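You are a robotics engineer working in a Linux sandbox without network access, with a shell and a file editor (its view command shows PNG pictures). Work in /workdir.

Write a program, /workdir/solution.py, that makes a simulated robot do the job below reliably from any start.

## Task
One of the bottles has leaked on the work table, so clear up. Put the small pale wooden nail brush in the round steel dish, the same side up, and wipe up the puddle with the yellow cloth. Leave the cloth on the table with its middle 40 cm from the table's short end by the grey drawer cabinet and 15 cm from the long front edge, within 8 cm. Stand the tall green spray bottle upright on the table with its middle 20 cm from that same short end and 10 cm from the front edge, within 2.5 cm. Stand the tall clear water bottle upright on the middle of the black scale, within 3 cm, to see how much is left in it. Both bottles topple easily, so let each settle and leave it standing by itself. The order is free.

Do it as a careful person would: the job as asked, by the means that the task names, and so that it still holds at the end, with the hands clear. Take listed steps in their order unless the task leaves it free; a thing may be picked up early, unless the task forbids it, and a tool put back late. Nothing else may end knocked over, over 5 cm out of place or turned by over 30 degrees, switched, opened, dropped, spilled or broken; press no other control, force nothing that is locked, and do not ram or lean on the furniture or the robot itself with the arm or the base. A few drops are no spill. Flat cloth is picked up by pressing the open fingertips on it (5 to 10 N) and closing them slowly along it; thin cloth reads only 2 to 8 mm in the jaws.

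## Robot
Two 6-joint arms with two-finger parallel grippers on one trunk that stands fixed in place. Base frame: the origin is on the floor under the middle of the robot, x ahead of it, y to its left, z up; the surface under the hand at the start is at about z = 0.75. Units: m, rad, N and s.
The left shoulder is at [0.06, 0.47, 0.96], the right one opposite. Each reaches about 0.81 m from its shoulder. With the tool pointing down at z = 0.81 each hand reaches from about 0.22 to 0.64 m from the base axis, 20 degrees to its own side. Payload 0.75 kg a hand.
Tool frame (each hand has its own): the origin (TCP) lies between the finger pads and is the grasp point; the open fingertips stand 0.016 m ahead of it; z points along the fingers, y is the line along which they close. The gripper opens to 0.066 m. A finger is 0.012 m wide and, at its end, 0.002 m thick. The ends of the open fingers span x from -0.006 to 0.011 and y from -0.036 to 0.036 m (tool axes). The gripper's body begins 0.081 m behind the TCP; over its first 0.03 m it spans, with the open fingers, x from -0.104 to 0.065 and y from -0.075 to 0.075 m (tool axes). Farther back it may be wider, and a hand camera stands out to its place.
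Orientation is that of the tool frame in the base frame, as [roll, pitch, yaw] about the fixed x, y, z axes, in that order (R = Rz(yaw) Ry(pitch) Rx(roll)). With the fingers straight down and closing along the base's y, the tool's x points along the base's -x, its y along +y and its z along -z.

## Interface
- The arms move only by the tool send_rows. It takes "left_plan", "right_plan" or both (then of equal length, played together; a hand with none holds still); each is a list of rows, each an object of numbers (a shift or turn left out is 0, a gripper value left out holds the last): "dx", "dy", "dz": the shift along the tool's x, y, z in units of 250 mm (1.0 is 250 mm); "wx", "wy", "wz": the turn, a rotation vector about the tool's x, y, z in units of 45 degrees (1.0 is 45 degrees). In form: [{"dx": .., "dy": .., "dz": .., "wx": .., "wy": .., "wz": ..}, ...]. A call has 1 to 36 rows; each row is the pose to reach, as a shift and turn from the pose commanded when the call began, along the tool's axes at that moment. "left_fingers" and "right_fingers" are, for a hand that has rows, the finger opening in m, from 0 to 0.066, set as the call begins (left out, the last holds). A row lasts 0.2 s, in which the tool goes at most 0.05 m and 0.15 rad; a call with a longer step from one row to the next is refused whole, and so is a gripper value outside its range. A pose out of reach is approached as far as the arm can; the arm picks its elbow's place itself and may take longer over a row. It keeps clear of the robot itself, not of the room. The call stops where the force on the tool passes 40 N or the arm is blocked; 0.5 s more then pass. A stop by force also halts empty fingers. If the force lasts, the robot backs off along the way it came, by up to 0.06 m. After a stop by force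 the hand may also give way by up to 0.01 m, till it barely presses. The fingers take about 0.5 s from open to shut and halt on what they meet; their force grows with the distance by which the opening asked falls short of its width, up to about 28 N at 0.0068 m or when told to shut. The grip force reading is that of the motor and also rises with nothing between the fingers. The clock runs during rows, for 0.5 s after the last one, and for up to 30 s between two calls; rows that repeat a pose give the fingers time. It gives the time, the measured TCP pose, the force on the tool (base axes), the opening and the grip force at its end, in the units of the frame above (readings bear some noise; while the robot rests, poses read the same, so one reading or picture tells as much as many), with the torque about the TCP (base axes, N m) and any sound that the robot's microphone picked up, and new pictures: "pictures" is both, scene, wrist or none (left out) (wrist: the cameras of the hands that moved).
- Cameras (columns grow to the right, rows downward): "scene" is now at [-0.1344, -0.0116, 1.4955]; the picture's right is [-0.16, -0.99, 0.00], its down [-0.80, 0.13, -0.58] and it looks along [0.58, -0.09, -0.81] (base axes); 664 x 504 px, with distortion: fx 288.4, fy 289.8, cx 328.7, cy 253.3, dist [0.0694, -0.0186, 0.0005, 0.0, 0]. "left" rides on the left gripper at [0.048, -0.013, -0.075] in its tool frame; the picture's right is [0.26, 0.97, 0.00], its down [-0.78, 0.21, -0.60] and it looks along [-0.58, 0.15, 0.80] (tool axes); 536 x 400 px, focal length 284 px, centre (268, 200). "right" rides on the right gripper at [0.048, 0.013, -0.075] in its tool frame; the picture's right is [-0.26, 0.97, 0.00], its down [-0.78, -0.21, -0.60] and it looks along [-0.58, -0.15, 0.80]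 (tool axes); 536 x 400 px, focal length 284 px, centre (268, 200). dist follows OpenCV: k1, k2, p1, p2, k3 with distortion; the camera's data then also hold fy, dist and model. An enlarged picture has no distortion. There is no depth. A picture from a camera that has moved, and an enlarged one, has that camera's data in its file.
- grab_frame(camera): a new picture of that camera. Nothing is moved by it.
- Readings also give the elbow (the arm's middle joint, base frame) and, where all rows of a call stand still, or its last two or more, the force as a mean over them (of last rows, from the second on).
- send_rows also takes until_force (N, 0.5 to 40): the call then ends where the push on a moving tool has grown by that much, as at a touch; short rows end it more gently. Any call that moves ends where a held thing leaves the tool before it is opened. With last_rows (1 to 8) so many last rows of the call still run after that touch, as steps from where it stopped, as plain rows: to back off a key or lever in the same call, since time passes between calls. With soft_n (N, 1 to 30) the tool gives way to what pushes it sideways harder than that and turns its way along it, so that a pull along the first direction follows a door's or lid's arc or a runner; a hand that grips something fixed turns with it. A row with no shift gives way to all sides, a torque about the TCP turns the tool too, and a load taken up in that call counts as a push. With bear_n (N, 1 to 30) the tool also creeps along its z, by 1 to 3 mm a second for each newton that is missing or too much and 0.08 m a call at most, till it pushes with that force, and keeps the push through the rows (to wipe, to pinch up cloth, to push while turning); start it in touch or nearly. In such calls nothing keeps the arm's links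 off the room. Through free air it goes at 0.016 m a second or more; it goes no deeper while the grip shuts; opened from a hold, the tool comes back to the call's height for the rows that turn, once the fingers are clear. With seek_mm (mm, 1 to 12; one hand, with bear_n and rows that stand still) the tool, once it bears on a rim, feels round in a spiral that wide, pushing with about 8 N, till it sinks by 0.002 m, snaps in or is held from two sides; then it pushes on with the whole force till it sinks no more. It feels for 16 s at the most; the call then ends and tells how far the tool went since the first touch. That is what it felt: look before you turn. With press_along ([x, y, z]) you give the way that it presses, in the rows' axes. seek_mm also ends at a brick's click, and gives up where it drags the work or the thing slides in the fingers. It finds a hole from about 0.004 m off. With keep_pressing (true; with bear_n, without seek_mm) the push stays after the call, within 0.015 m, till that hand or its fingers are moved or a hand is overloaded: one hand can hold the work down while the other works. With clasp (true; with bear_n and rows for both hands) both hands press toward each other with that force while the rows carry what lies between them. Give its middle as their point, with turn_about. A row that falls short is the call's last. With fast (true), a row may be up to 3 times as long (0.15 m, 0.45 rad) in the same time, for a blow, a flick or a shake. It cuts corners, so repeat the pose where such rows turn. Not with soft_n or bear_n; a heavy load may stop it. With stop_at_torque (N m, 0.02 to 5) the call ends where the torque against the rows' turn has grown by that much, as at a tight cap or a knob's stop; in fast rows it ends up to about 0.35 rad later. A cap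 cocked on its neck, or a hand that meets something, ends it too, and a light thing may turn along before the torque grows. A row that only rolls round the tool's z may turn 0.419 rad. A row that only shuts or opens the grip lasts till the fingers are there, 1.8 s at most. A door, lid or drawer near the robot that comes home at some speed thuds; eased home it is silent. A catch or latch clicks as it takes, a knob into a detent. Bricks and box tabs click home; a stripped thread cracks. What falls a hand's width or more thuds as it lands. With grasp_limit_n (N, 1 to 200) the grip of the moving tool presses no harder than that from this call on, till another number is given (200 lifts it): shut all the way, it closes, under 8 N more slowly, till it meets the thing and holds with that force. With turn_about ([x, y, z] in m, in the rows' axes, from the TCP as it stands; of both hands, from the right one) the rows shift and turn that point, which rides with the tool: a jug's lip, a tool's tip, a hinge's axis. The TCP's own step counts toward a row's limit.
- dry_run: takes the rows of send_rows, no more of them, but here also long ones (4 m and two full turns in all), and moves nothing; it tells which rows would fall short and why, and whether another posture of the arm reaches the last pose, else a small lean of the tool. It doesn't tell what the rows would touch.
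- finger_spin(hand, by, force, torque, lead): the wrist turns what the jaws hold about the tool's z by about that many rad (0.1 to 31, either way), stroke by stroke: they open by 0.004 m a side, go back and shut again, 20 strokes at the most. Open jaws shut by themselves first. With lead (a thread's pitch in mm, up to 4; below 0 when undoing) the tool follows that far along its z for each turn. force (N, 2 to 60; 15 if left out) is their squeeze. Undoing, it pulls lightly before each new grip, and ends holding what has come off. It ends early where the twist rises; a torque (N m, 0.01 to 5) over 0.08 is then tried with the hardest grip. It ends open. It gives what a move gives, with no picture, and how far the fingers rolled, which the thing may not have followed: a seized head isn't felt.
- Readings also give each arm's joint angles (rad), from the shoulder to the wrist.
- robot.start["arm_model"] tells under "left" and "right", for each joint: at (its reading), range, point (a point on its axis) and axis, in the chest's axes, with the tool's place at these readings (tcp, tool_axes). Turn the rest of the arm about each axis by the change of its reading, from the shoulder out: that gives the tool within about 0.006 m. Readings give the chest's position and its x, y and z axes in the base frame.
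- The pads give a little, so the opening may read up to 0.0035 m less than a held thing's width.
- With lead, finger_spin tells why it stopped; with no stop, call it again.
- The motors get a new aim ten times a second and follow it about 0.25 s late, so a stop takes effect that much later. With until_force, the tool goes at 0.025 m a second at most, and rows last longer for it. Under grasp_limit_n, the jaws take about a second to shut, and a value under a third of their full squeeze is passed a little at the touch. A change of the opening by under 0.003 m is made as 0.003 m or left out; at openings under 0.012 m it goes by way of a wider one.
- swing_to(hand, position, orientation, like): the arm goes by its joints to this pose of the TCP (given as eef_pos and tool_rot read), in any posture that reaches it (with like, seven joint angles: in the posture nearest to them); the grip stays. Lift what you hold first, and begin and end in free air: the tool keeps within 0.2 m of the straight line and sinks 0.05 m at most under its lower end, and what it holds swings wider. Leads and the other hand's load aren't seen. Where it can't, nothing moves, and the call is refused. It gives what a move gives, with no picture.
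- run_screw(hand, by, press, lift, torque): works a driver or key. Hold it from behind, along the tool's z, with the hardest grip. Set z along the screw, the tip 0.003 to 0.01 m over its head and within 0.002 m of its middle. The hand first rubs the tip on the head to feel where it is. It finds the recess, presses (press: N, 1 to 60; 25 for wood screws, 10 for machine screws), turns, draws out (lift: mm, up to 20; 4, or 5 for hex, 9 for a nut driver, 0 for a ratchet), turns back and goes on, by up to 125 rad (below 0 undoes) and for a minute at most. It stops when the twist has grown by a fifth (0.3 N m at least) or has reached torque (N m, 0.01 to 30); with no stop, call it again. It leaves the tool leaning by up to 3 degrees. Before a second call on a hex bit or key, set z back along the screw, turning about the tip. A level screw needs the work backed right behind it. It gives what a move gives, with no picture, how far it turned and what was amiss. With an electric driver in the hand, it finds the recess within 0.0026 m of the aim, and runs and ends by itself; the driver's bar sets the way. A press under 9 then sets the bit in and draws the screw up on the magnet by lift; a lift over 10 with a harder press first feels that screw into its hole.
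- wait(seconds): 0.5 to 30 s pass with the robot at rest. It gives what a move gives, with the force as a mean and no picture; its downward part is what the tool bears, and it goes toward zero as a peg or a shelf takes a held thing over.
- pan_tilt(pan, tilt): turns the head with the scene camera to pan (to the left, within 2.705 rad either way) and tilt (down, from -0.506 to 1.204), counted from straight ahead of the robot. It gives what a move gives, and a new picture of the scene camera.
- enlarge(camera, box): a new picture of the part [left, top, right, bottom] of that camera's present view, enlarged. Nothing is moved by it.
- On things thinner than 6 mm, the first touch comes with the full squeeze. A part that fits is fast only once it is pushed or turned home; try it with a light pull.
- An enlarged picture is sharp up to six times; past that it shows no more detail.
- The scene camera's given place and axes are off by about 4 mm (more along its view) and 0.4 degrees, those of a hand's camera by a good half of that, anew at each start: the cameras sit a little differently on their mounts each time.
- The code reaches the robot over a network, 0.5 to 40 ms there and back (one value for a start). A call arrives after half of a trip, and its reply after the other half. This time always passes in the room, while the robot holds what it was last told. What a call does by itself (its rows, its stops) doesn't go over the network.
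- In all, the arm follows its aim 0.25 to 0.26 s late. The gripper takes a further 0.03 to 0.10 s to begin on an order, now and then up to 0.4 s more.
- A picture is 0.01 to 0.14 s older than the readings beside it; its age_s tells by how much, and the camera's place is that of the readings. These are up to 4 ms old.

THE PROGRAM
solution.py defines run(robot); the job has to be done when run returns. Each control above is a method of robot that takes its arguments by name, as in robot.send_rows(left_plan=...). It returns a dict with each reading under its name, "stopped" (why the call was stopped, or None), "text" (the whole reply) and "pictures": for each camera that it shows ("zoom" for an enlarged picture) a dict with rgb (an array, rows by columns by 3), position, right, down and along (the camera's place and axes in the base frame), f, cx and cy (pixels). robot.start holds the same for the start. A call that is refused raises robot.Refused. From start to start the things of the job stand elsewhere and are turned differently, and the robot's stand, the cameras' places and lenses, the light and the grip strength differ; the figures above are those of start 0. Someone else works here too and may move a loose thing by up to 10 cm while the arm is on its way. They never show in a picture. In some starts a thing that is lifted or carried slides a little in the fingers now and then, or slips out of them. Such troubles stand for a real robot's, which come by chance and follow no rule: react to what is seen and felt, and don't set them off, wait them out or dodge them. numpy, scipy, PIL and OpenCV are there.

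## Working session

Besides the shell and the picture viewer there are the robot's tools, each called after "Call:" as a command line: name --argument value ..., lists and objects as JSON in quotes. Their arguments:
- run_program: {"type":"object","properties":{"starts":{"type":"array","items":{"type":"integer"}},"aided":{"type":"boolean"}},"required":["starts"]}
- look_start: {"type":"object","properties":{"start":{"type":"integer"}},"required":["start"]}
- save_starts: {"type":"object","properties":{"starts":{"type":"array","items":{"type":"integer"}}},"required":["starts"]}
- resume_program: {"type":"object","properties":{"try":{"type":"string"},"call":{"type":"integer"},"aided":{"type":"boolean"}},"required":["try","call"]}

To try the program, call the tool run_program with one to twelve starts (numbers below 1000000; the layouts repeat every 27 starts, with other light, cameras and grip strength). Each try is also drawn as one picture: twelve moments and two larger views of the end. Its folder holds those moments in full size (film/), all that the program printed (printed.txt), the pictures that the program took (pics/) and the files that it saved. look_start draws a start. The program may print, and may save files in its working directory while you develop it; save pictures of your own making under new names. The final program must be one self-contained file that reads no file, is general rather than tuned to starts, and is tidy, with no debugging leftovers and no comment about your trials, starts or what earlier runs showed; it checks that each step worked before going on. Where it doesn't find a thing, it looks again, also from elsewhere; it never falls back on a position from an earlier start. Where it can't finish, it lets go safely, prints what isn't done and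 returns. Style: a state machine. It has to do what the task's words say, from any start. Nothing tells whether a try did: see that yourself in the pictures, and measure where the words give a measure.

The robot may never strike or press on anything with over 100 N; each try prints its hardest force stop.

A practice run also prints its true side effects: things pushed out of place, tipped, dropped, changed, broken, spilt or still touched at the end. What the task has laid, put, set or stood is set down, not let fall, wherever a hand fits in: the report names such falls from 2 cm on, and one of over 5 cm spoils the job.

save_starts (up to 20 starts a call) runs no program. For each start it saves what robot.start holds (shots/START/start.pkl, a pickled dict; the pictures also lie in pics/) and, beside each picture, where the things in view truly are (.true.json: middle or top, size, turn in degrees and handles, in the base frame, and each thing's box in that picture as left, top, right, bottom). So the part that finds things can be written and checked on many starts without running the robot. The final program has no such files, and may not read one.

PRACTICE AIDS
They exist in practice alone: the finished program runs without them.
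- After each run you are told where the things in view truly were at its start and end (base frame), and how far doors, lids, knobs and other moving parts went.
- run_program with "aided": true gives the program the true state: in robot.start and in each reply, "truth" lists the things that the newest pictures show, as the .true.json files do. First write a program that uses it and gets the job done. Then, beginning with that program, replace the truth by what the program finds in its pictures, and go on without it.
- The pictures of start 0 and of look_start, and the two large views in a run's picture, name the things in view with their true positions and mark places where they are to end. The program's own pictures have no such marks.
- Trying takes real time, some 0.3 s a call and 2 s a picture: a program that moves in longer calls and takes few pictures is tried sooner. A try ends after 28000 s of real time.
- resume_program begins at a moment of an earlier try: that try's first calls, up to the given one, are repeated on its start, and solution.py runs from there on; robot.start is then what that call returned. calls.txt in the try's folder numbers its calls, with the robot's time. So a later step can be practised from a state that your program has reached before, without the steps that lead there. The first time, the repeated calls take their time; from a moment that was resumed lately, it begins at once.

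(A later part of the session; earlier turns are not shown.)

View /workdir/v/a.png

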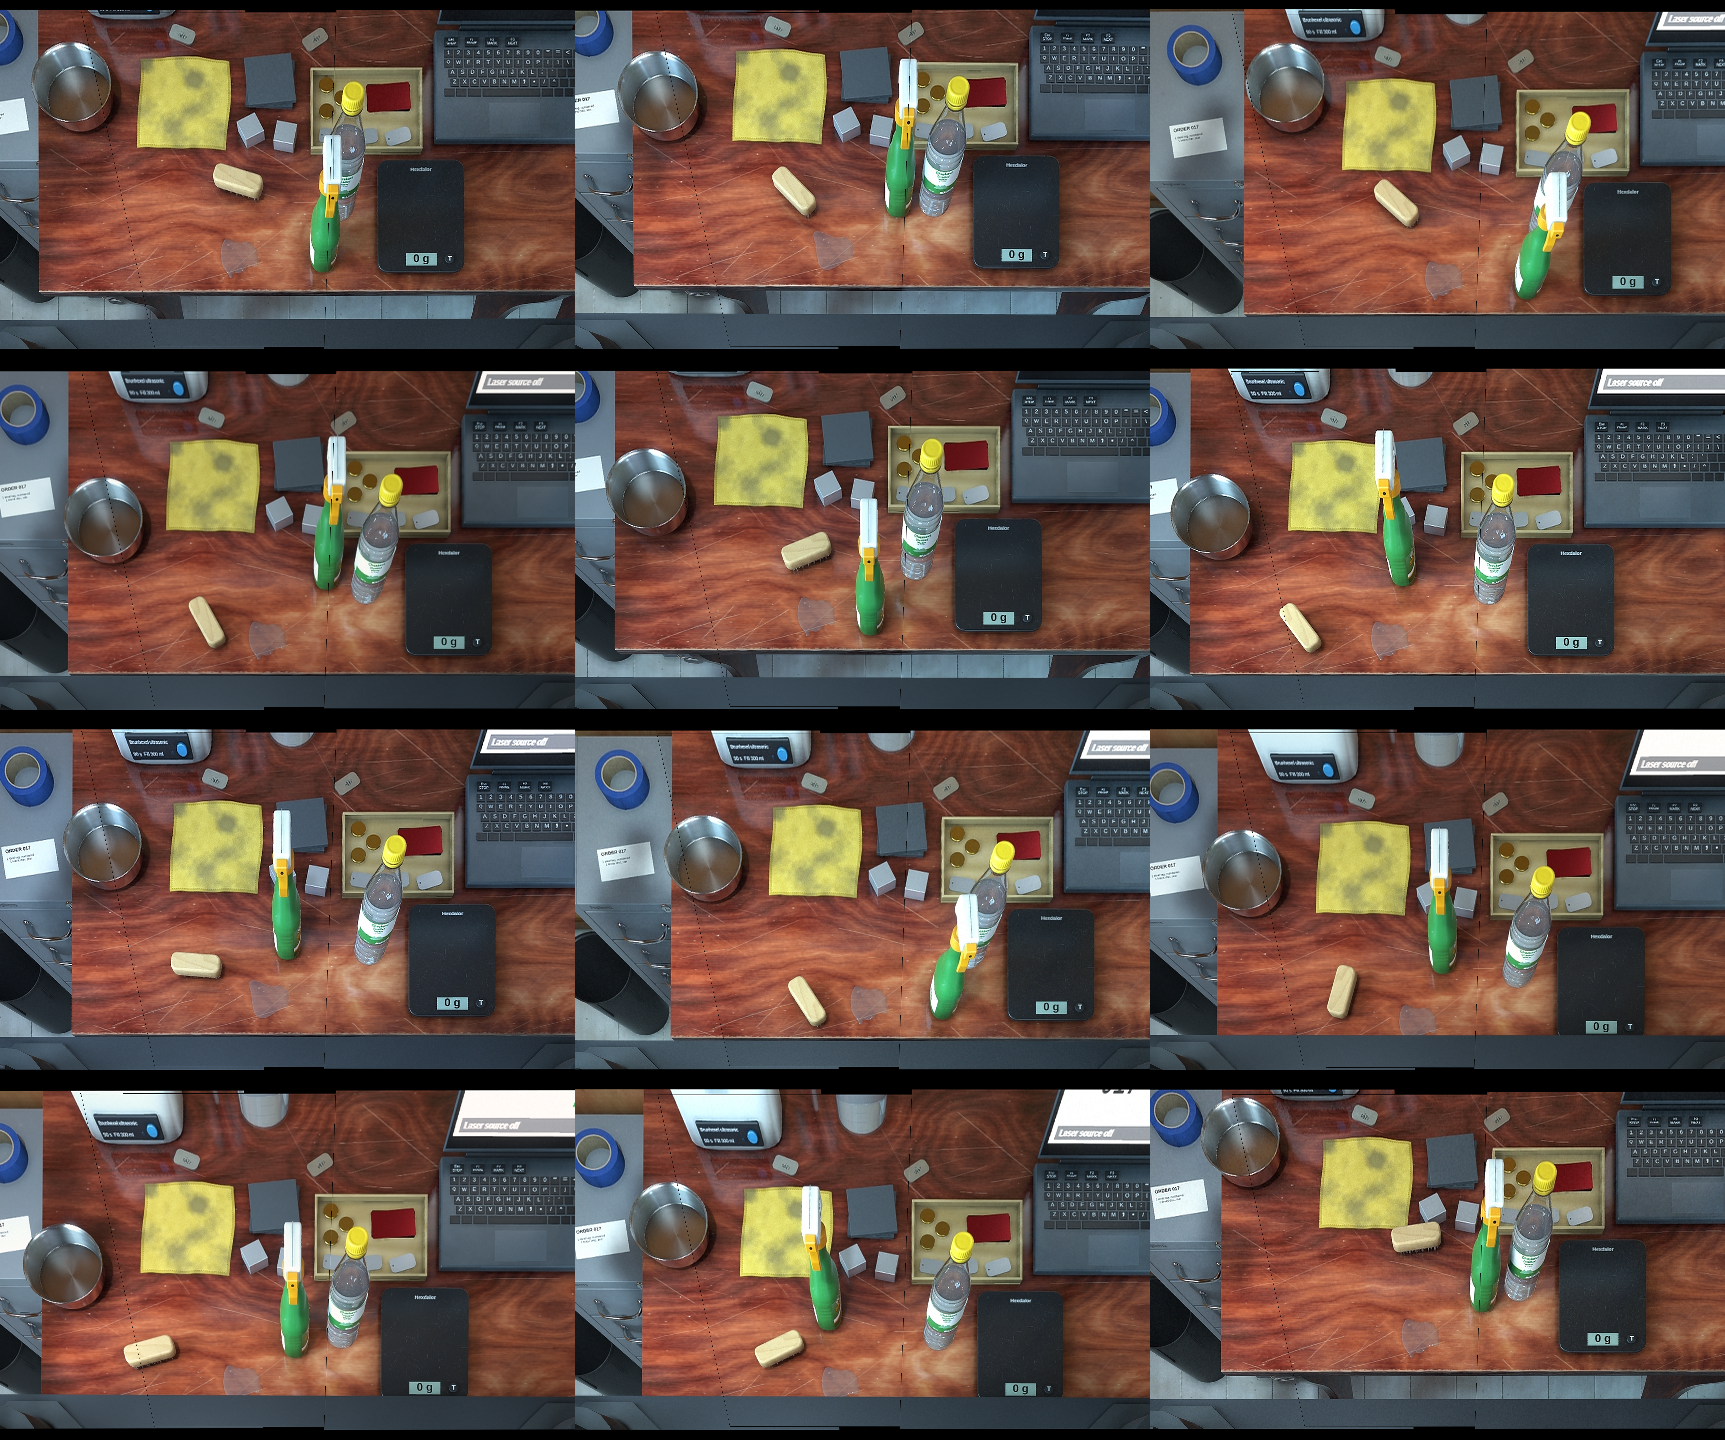

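View /workdir/v/b.png

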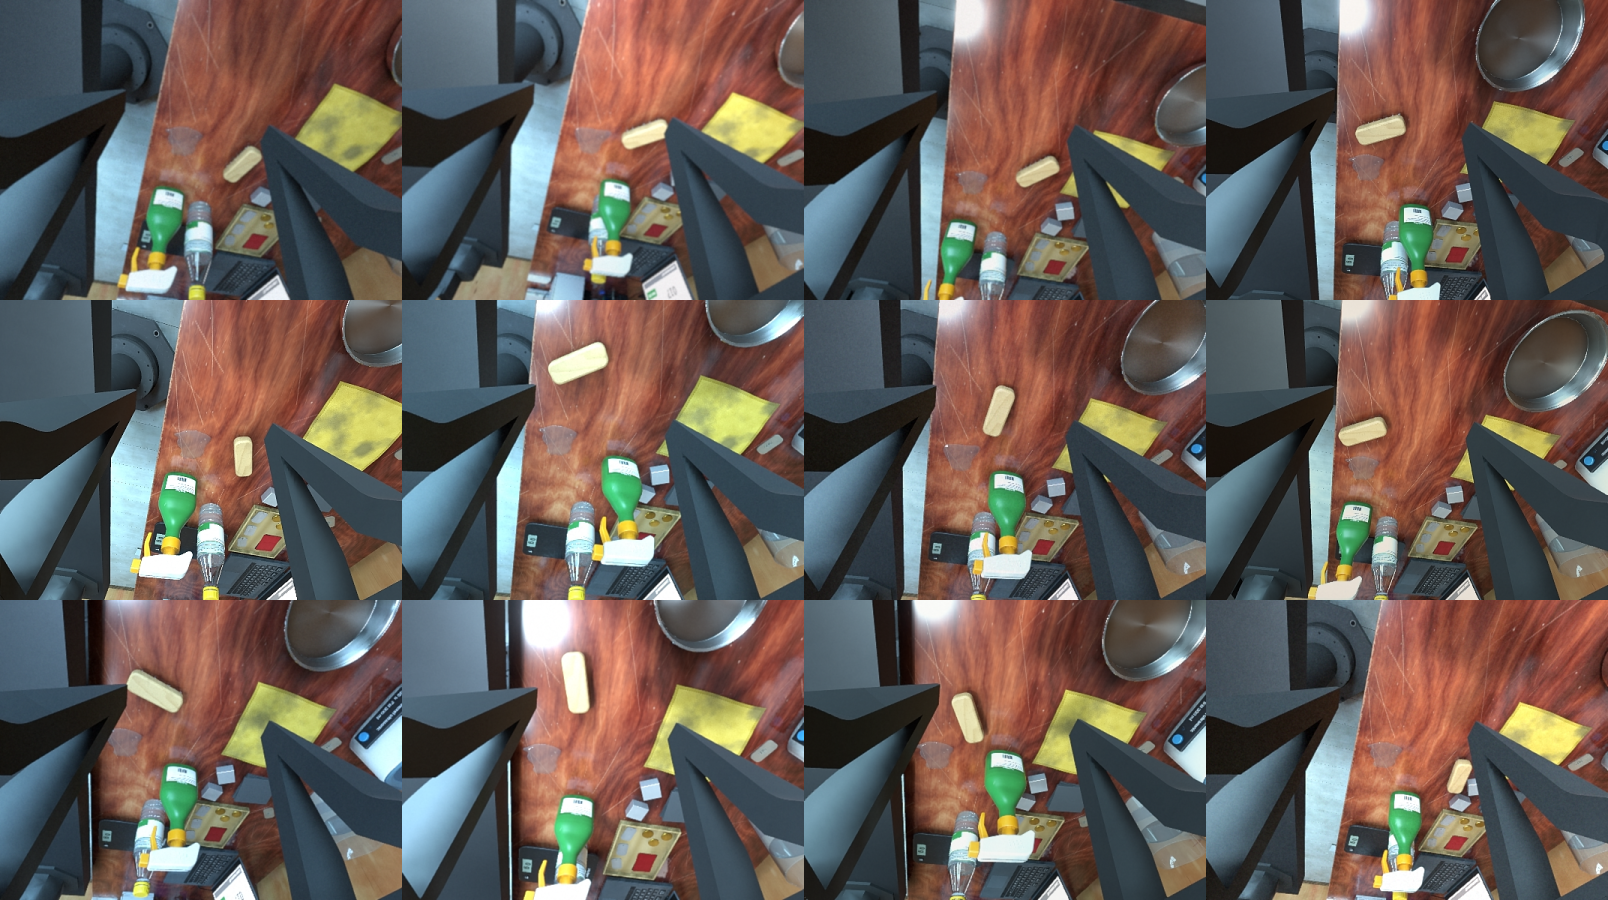

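```bash
cd /workdir; ls; ls runs tools exp; cat exp/base.py; cat exp/collect.py; cat tools/common.py tools/mont.py
```

```text
exp
pics
runs
shots
solution.py
src
start0
tools
v
exp:
base.py
collect.py

runs:
002_start1
004_start0
005_start0
006_start109
006_start110
006_start111
006_start112
006_start113
006_start114
006_start115
006_start116
006_start125
006_start127
006_start130
006_start132

tools:
common.py
fric.py
loc_test.py
meas.py
mont.py
play.py
tab.py
import pickle, time
import numpy as np
from scipy.spatial.transform import Rotation as Rot
DOWN=np.diag([-1.,1.,-1.])
def Rz(a): return Rot.from_euler('z',a).as_matrix()
def Ry(a): return Rot.from_euler('y',a).as_matrix()
def Rx(a): return Rot.from_euler('x',a).as_matrix()
class B:
    def __init__(s,robot):
        s.r=robot; s.last=dict(robot.start); s.log=[('start',{},dict(robot.start))]
    def call(s,name,**k):
        o=getattr(s.r,name)(**k)
        s.log.append((name,k,o))
        s.last.update({a:b for a,b in o.items()})
        return o
    def pose(s,h):
        return np.array(s.last[h+'_eef_pos']),Rot.from_euler('xyz',s.last[h+'_tool_rot']).as_matrix()
    def rows(s,h,p,R,step=0.035,n=None):
        p0,R0=s.pose(h)
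        if R is None: R=R0
        d=R0.T@(np.array(p)-p0); w=Rot.from_matrix(R0.T@R).as_rotvec()
        n=n or int(max(1,np.ceil(np.linalg.norm(d)/step),np.ceil(np.linalg.norm(w)/0.13)))
        return [dict(zip(['dx','dy','dz','wx','wy','wz'],map(float,np.r_[d/0.25,w/(np.pi/4)]*(i+1)/n))) for i in range(n)]
    def go(s,h,p,R=None,step=0.035,hold=1,**k):
        rows=s.rows(h,p,R,step); rows+= [rows[-1]]*hold
        o=s.call('send_rows',**{h+'_plan':rows},**k)
        p1,R1=s.pose(h)
        print(h,'to',np.round(p,3),'err mm',np.round((p1-p)*1e3,1),'deg',None if R is None else np.round(np.degrees(Rot.from_matrix(R1@R.T).as_rotvec()),2),'F',o[h+'_ft_force'],'gap',o[h+'_finger_gap'],o['stopped'],'t',o['time_s'])
        return o
    def save(s): pickle.dump(s.log,open('log.pkl','wb'))
def zoom_box(p,x0,x1,y0,y1,z1=0.75):
    P=np.array([[x,y,z] for x in(x0,x1) for y in(y0,y1) for z in (0.75,z1)])-p['position']
    z=P@p['along']; x=P@p['right']/z; y=P@p['down']/z
    k1,k2=p['dist'][:2]; r2=x*x+y*y; k=1+k1*r2+k2*r2*r2
    u=p['cx']+p['f']*x*k; v=p['cy']+p['fy']*y*k
    return [int(u.min()),int(v.min()),int(u.max())+1,int(v.max())+1]
def HR(psi,th=0): return Rz(psi)@Ry(-th)@DOWN
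def lean_for(h,p,psi):
    S=np.array([0.06,0.47 if h=='left' else -0.47,0.96])
    for th in [0,0.15,-0.15,0.3,-0.3,0.45,-0.45,0.6]:
        if np.linalg.norm(np.array(p)-0.2*HR(psi,th)[:,2]-S)<0.59: return HR(psi,th)
def run(robot):
    b=B(robot)
    T={}
    def note(o):
        tr=o.get('truth')
        for t in (tr['things'] if isinstance(tr,dict) else tr or []): T[t['name']]=t
    try:
        note(robot.start)
        for h,sg in (('left',1),('right',-1)):
            p,R=b.pose(h)
            S=np.array([0.06,0.47*sg]); d=p[:2]-S; d*=min(1,0.49/np.linalg.norm(d))
            b.go(h,[p[0],p[1],max(p[2],1.03)],DOWN)
            b.go(h,[*(S+d),1.08],DOWN)
            b.go(h,[0.33,sg*0.44,1.12],DOWN)
        o=b.call('pan_tilt',pan=0.0,tilt=0.95); sc=o['pictures']['scene']; note(o)
        for y0,y1 in ((0.18,0.60),(-0.2,0.22),(-0.56,-0.16)):
            note(b.call('enlarge',camera='scene',box=zoom_box(sc,0.16,0.82,y0,y1)))
        b.go('left',[0.32,0.33,1.05],HR(-1.57)); note(b.go('left',[0.32,0.33,1.05],HR(-1.57),pictures='wrist'))
        def hover(h,c,z,psi,back=0.02):
            S=np.array([0.06,0.47 if h=='left' else -0.47]); c=np.array(c[:2])-back*np.array([np.cos(psi),np.sin(psi)])
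            R=lean_for(h,[*c,z],psi)
            if R is None: print('no reach',h,c); return False
            d=c-S; d*=min(1,0.5/np.linalg.norm(d)); up=[*(S+d),1.06]
            b.go(h,up,R); note(b.go(h,[*c,z],R,pictures='both')); b.go(h,up,R); return True
        def az(c): return np.arctan2(c[1]-0.47,c[0]-0.06)
        t=T['soot brush']; a=az(t['centre']); psi=a+(np.radians(t['yaw'])-a+np.pi/2)%np.pi-np.pi/2
        if np.linalg.norm(np.array(t['centre'][:2])-T['surface cleaner']['centre'][:2])>0.17: hover('left',t['centre'],0.85,psi)
        c=T['yellow wiping cloth']['centre']; hover('left',np.array(c)+[-0.02,0.02,0],0.85,az(c))
        c=T['dish']['top']; hover('left',c,0.87,az(c))
        ok=hover('left',T['surface cleaner']['centre'],1.03,0)
        b.go('left',[0.33,0.44,1.12],DOWN)
        if not ok: hover('right',T['surface cleaner']['centre'],1.03,0)
        hover('right',T['water bottle']['centre'],1.03,0.8)
        note(b.go('right',[0.33,-0.44,1.12],DOWN,pictures='scene'))
    finally:
        b.save()
import json,pickle,numpy as np,cv2
def load(s):
    d=pickle.load(open(f'/workdir/shots/{s}/start.pkl','rb'))
    T={}
    for c in ['scene','left','right']:
        for t in json.load(open(f'/workdir/shots/{s}/pics/000_{c}.true.json'))['things']:
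            T.setdefault(t['name'],t)
    return d,T
def project(p,P):
    P=np.asarray(P,float)-p['position']
    z=P@p['along']; x=P@p['right']/z; y=P@p['down']/z
    if 'dist' in p:
        k1,k2,p1,p2,k3=p['dist']; r2=x*x+y*y
        k=1+k1*r2+k2*r2**2+k3*r2**3
        x,y=x*k+2*p1*x*y+p2*(r2+2*x*x), y*k+p1*(r2+2*y*y)+2*p2*x*y
    return np.stack([p['cx']+p['f']*x,p['cy']+p.get('fy',p['f'])*y],-1)
def top(p,x0,x1,y0,y1,z=0.75,res=0.002):
    xs=np.arange(x1,x0,-res); ys=np.arange(y1,y0,-res)
    X,Y=np.meshgrid(xs,ys,indexing='ij')
    uv=project(p,np.stack([X,Y,np.full_like(X,z)],-1)).astype(np.float32)
    return cv2.remap(p['rgb'],uv[...,0]-0.5,uv[...,1]-0.5,cv2.INTER_CUBIC)
import sys,cv2,numpy as np
def mont(ims,cols,scale=1.0):
    h=max(i.shape[0] for i in ims); w=max(i.shape[1] for i in ims)
    rows=(len(ims)+cols-1)//cols
    M=np.zeros((rows*h,cols*w,3),np.uint8)
    for k,i in enumerate(ims):
        if i.ndim==2: i=np.dstack([i]*3)
        M[(k//cols)*h:(k//cols)*h+i.shape[0],(k%cols)*w:(k%cols)*w+i.shape[1]]=i
    if scale!=1: M=cv2.resize(M,None,fx=scale,fy=scale,interpolation=cv2.INTER_AREA if scale<1 else cv2.INTER_CUBIC)
    return M
if __name__=='__main__':
    out=sys.argv[1]; cols=int(sys.argv[2]); sc=float(sys.argv[3])
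    cv2.imwrite(out,mont([cv2.imread(f) for f in sys.argv[4:]],cols,sc))
```

```bash
cd /workdir; cat tools/loc_test.py; cat tools/meas.py; cat tools/fric.py; cat tools/play.py
```

```text
import sys; sys.path.insert(0,'tools')
from common import *; from mont import mont
from scipy.spatial.transform import Rotation as Rot
log=pickle.load(open('runs/004_start0/log.pkl','rb'))
Z=[o['pictures']['zoom'] for n,k,o in log if n=='enlarge']
X0,X1,Y0,Y1,RES=0.15,0.85,-0.55,0.55,0.001
def topm(p):
    xs=np.arange(X1,X0,-RES); ys=np.arange(Y1,Y0,-RES)
    X,Y=np.meshgrid(xs,ys,indexing='ij')
    P=np.stack([X,Y,np.full_like(X,0.75)],-1)
    uv=project(p,P).astype(np.float32)
    h,w=p['rgb'].shape[:2]
    ok=((P-p['position'])@p['along']>0.01)&(uv[...,0]>1)&(uv[...,0]<w-1)&(uv[...,1]>1)&(uv[...,1]<h-1)
    im=cv2.remap(p['rgb'],uv[...,0]-0.5,uv[...,1]-0.5,cv2.INTER_CUBIC); im[~ok]=0
    return im,ok
M,ok=topm(Z[0])
for z in Z[1:3]:
    m,o=topm(z); M[o]=m[o]
cv2.imwrite('v/map.png',M[...,::-1])
sift=cv2.SIFT_create(contrastThreshold=0.01)
def g(im): return cv2.createCLAHE(2.0,(12,12)).apply(cv2.cvtColor(im,cv2.COLOR_RGB2GRAY))
km,dm=sift.detectAndCompute(g(M),None)
def xy(pts): return np.c_[X1-pts[:,1]*RES,Y1-pts[:,0]*RES,np.full(len(pts),0.75)]
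for i,(n,k,o) in enumerate(log):
    for h in('left','right'):
        p=o.get('pictures',{}).get(h)
        if not p: continue
        im,ok=topm(p)
        kk,dd=sift.detectAndCompute(g(im),cv2.erode(ok.astype(np.uint8),np.ones((9,9))))
        ms=[a for a,b in cv2.BFMatcher().knnMatch(dd,dm,k=2) if a.distance<0.85*b.distance]
        A=xy(np.array([kk[m.queryIdx].pt for m in ms])); Bm=xy(np.array([km[m.trainIdx].pt for m in ms]))
        s=np.linalg.norm(A-Bm,axis=1)<0.08; A=A[s];Bm=Bm[s]
        uv=project(p,A)
        K=np.array([[p['f'],0,p['cx']],[0,p['f'],p['cy']],[0,0,1.]])
        Rc=np.stack([p['right'],p['down'],p['along']])
        if len(A)<6: print(i,h,'few');continue
        okk,rv,tv,inl=cv2.solvePnPRansac(Bm,uv,K,None,reprojectionError=2.0,iterationsCount=2000,flags=cv2.SOLVEPNP_AP3P)
        if not okk: print(i,h,'fail');continue
        rv,tv=cv2.solvePnPRefineLM(Bm[inl[:,0]],uv[inl[:,0]],K,None,cv2.Rodrigues(Rc)[0],(-Rc@p['position']).reshape(3,1)); e=cv2.projectPoints(Bm[inl[:,0]],rv,tv,K,None)[0][:,0]-uv[inl[:,0]]; print('rms %.2f'%np.sqrt((e**2).mean()),end=' ')
        Rt=cv2.Rodrigues(rv)[0]; C=-Rt.T@tv[:,0]
        dR=Rt.T@Rc
        tcp=np.array(o[h+'_eef_pos']); Rtool=Rot.from_euler('xyz',o[h+'_tool_rot']).as_matrix()
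        tt=C+dR@(tcp-p['position'])
        rvw=np.degrees(Rot.from_matrix(dR).as_rotvec())
        print(i,h,len(A),len(inl),'tcp',tcp,'rot',np.round(rvw,2),'rot tool',np.round(Rtool.T@rvw,2),'dcam',np.round((C-p['position'])*1e3,1),'dtcp',np.round((tt-tcp)*1e3,1),o[h+'_joint angles'])
import sys; sys.path.insert(0,'tools')
from common import *; from mont import mont
from scipy.spatial.transform import Rotation as Rot
from scipy.optimize import least_squares
log=pickle.load(open('runs/005_start0/log.pkl','rb'))
Z=[o['pictures']['zoom'] for n,k,o in log if n=='enlarge']
X0,X1,Y0,Y1,RES=0.15,0.85,-0.55,0.55,0.001
def topm(p):
    xs=np.arange(X1,X0,-RES); ys=np.arange(Y1,Y0,-RES)
    X,Y=np.meshgrid(xs,ys,indexing='ij')
    return samp(p,np.stack([X,Y,np.full_like(X,0.75)],-1))
def samp(p,P):
    uv=project(p,P).astype(np.float32)
    h,w=p['rgb'].shape[:2]
    ok=((P-p['position'])@p['along']>0.01)&(uv[...,0]>1)&(uv[...,0]<w-1)&(uv[...,1]>1)&(uv[...,1]<h-1)
    im=cv2.remap(p['rgb'],uv[...,0]-0.5,uv[...,1]-0.5,cv2.INTER_CUBIC); im[~ok]=0
    return im,ok
M,ok=topm(Z[0])
for z in Z[1:3]:
    m,o=topm(z); M[o]=m[o]
sift=cv2.SIFT_create(contrastThreshold=0.01)
def g(im): return cv2.createCLAHE(2.0,(12,12)).apply(cv2.cvtColor(im,cv2.COLOR_RGB2GRAY))
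km,dm=sift.detectAndCompute(g(M),None)
def xy(pts): return np.c_[X1-pts[:,1]*RES,Y1-pts[:,0]*RES,np.full(len(pts),0.75)]
def moved(p,x):
    R=Rot.from_rotvec(x[:3]).as_matrix(); q=dict(p)
    for k in('right','down','along'): q[k]=R@p[k]
    q['position']=p['position']+x[3:]; return q
out=[]
for i,(n,k,o) in enumerate(log):
    for h in('left','right'):
        p=o.get('pictures',{}).get(h)
        if not p or i==0: continue
        im,ok=topm(p)
        kk,dd=sift.detectAndCompute(g(im),cv2.erode(ok.astype(np.uint8),np.ones((9,9))))
        ms=[a for a,b in cv2.BFMatcher().knnMatch(dd,dm,k=2) if a.distance<0.85*b.distance]
        A=xy(np.array([kk[m.queryIdx].pt for m in ms])); Bm=xy(np.array([km[m.trainIdx].pt for m in ms]))
        s=np.linalg.norm(A-Bm,axis=1)<0.08; A=A[s];Bm=Bm[s]
        uv=project(p,A)
        H,inl=cv2.findHomography(Bm[:,:2],uv,cv2.RANSAC,2.0); inl=inl[:,0]>0
        r=least_squares(lambda x:(project(moved(p,x),Bm[inl])-uv[inl]).ravel(),np.zeros(6),loss='soft_l1',f_scale=0.5)
        q=moved(p,r.x); out.append(q); print(i,h,inl.sum(),np.round(np.degrees(r.x[:3]),2),np.round(r.x[3:]*1e3,1))
def side(p,c,yaw,half,z0,z1,res=0.00033,off=0):
    a=np.arange(-half,half,res); z=np.arange(z1,z0,-res); A,Zz=np.meshgrid(a,z)
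    d=np.array([np.cos(yaw),np.sin(yaw)]); n=np.array([-d[1],d[0]])
    P=np.stack([c[0]+A*d[0]+off*n[0],c[1]+A*d[1]+off*n[1],Zz],-1)
    im=samp(p,P)[0][...,::-1].copy()
    for t in np.arange(-10,11):
        u=int((t*0.01+half)/res)
        cv2.line(im,(u,0),(u,im.shape[0]),(0,0,255) if t==0 else (90,90,90),1)
    for t in np.arange(0,25):
        v=int((z1-0.75-t*0.01)/res); cv2.line(im,(0,v),(im.shape[1],v),(90,90,90),1); cv2.putText(im,str(t),(0,v),0,0.4,(255,255,0))
    return im
ims=[side(out[1],(0.37,-0.065),0,0.06,0.74,0.99,off=0.013),side(out[0],(0.37,-0.065),0,0.06,0.74,0.99),side(out[5],(0.39,-0.18),0,0.06,0.74,0.99),
 np.vstack([side(out[2],(0.438,0.143),np.radians(25),0.09,0.73,0.82,off=0.018),side(out[3],(0.614,0.338),np.pi/2,0.09,0.73,0.82)])]
cv2.imwrite('v/a.png',np.hstack([np.pad(i,((0,760-i.shape[0]),(0,0),(0,0))) for i in ims]))
def topv(p,c,z,half,res=0.00033):
    a=np.arange(half,-half,-res); X,Y=np.meshgrid(a,a,indexing='ij')
    im=samp(p,np.stack([c[0]+X,c[1]+Y,z+0*X],-1))[0][...,::-1].copy()
    for t in np.arange(-10,11):
        u=int((t*0.01+half)/res)
        for a_,b_ in(((u,0),(u,999)),((0,u),(999,u))): cv2.line(im,a_,b_,(0,0,255) if t==0 else (90,90,90),1)
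    return im
cv2.imwrite('v/b.png',mont([topv(out[7],(0.37,-0.065),0.975,0.08),topv(Z[2],(0.37,-0.065),0.975,0.08),topv(Z[2],(0.39,-0.18),0.966,0.08),topv(Z[1],(0.438,0.143),0.784,0.08),topv(Z[1],(0.614,0.338),0.792,0.08),topv(out[4],(0.614,0.338),0.752,0.08)],3))
import pickle,numpy as np,sys
from scipy.spatial.transform import Rotation as Rot
np.set_printoptions(precision=4,suppress=True,linewidth=200)
log=pickle.load(open(sys.argv[1],'rb')); h=sys.argv[2]
st=log[0][2]; m=st['arm_model'][h]; chest=np.array(st['chest position'])
pts=np.array(m['point']); ax=np.array(m['axis']); at=np.array(m['at'])
def fk(q):
    R=np.eye(3); t=np.zeros(3); J=[]
    for i in range(7):
        a=R@ax[i]; c=R@pts[i]+t; J.append((a,c+chest))
        Ri=Rot.from_rotvec(ax[i]*(q[i]-at[i])).as_matrix()
        t=R@(pts[i]-Ri@pts[i])+t; R=R@Ri
    p=R@np.array(m['tcp'])+t+chest
    Jm=np.array([np.r_[np.cross(a,p-c),a] for a,c in J]).T
    return p,R@np.array(m['tool_axes']).T,Jm
def ik(p,R,q):
    q=np.array(q,float)
    for i in range(20):
        p1,R1,J=fk(q); e=np.r_[p-p1,Rot.from_matrix(R@R1.T).as_rotvec()]
        q+=np.linalg.lstsq(J,e,rcond=1e-4)[0]
    return q
def pose(o): return np.array(o[h+'_eef_pos']),Rot.from_euler('xyz',o[h+'_tool_rot']).as_matrix()
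pc,Rc=pose(st)
print(pc, st[h+'_tool_rot'])
qp=np.array(st[h+'_joint angles'])
for n,k,o in log[1:]:
    if n!='send_rows' or h+'_plan' not in k: continue
    r=k[h+'_plan'][-1]
    pc=pc+Rc@np.array([r['dx'],r['dy'],r['dz']])*0.25
    Rc=Rc@Rot.from_rotvec(np.array([r['wx'],r['wy'],r['wz']])*np.pi/4).as_matrix()
    q=np.array(o[h+'_joint angles']); pm,Rm=pose(o)
    qc=ik(pc,Rc,q); qm=ik(pm,Rm,q)
    I=[0,1,3,4,5,6]
    print('dq',np.round((q-qp)[I],2),'lag',np.round((qm-qc)[I]*1e3).astype(int),'model',np.round((qm-q)[I]*1e3).astype(int),'pos',np.round((pm-pc)*1e3,1),o[h+'_ft_force'])
    qp=q
import pickle,numpy as np,sys,glob
from scipy.spatial.transform import Rotation as Rot
np.set_printoptions(precision=4,suppress=True,linewidth=200)
def ik3(S,p,R):
    w=p-0.1997*R[:,2]-S; L1,L2=0.3058,0.3001
    d=min(np.linalg.norm(w),L1+L2-1e-4); az=np.arctan2(w[1],w[0]); el=np.arcsin(w[2]/np.linalg.norm(w))
    a=np.arccos((L1*L1+d*d-L2*L2)/(2*L1*d)); bend=np.pi-np.arccos((L1*L1+L2*L2-d*d)/(2*L1*L2))
    return np.array([az,-(el+a),bend])
allr=[]
for fn in sorted(glob.glob('runs/006*/log.pkl')):
  log=pickle.load(open(fn,'rb'))
  for h in('left','right'):
    S=np.array([0.06,0.47 if h=='left' else -0.47,0.96])
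    def pose(o): return np.array(o[h+'_eef_pos']),Rot.from_euler('xyz',o[h+'_tool_rot']).as_matrix()
    prev=log[0][2]; u=np.zeros(3); A=[];Y=[]
    for n,k,o in log[1:]:
        if n=='send_rows' and h+'_plan' in k:
            p0,R0=pose(prev); q=ik3(S,p0,R0); u0=u.copy()
            for r in k[h+'_plan']:
                pc=p0+R0@np.array([r['dx'],r['dy'],r['dz']])*0.25
                Rc=R0@Rot.from_rotvec(np.array([r['wx'],r['wy'],r['wz']])*np.pi/4).as_matrix()
                q1=ik3(S,pc,Rc); u=np.clip(u+(q1-q)/np.array([0.004,0.016,0.012]),-1,1); q=q1
            e=q-ik3(S,*pose(o)); A.append(u-u0); Y.append(e)
        if h+'_eef_pos' in o: prev=o
    A=np.array(A);Y=np.array(Y); b=(A*Y).sum(0)/(A*A).sum(0)
    print(fn[9:17],h,b,'rms before',np.sqrt((Y**2).mean(0)),'after',np.sqrt(((Y-A*b)**2).mean(0)))
```

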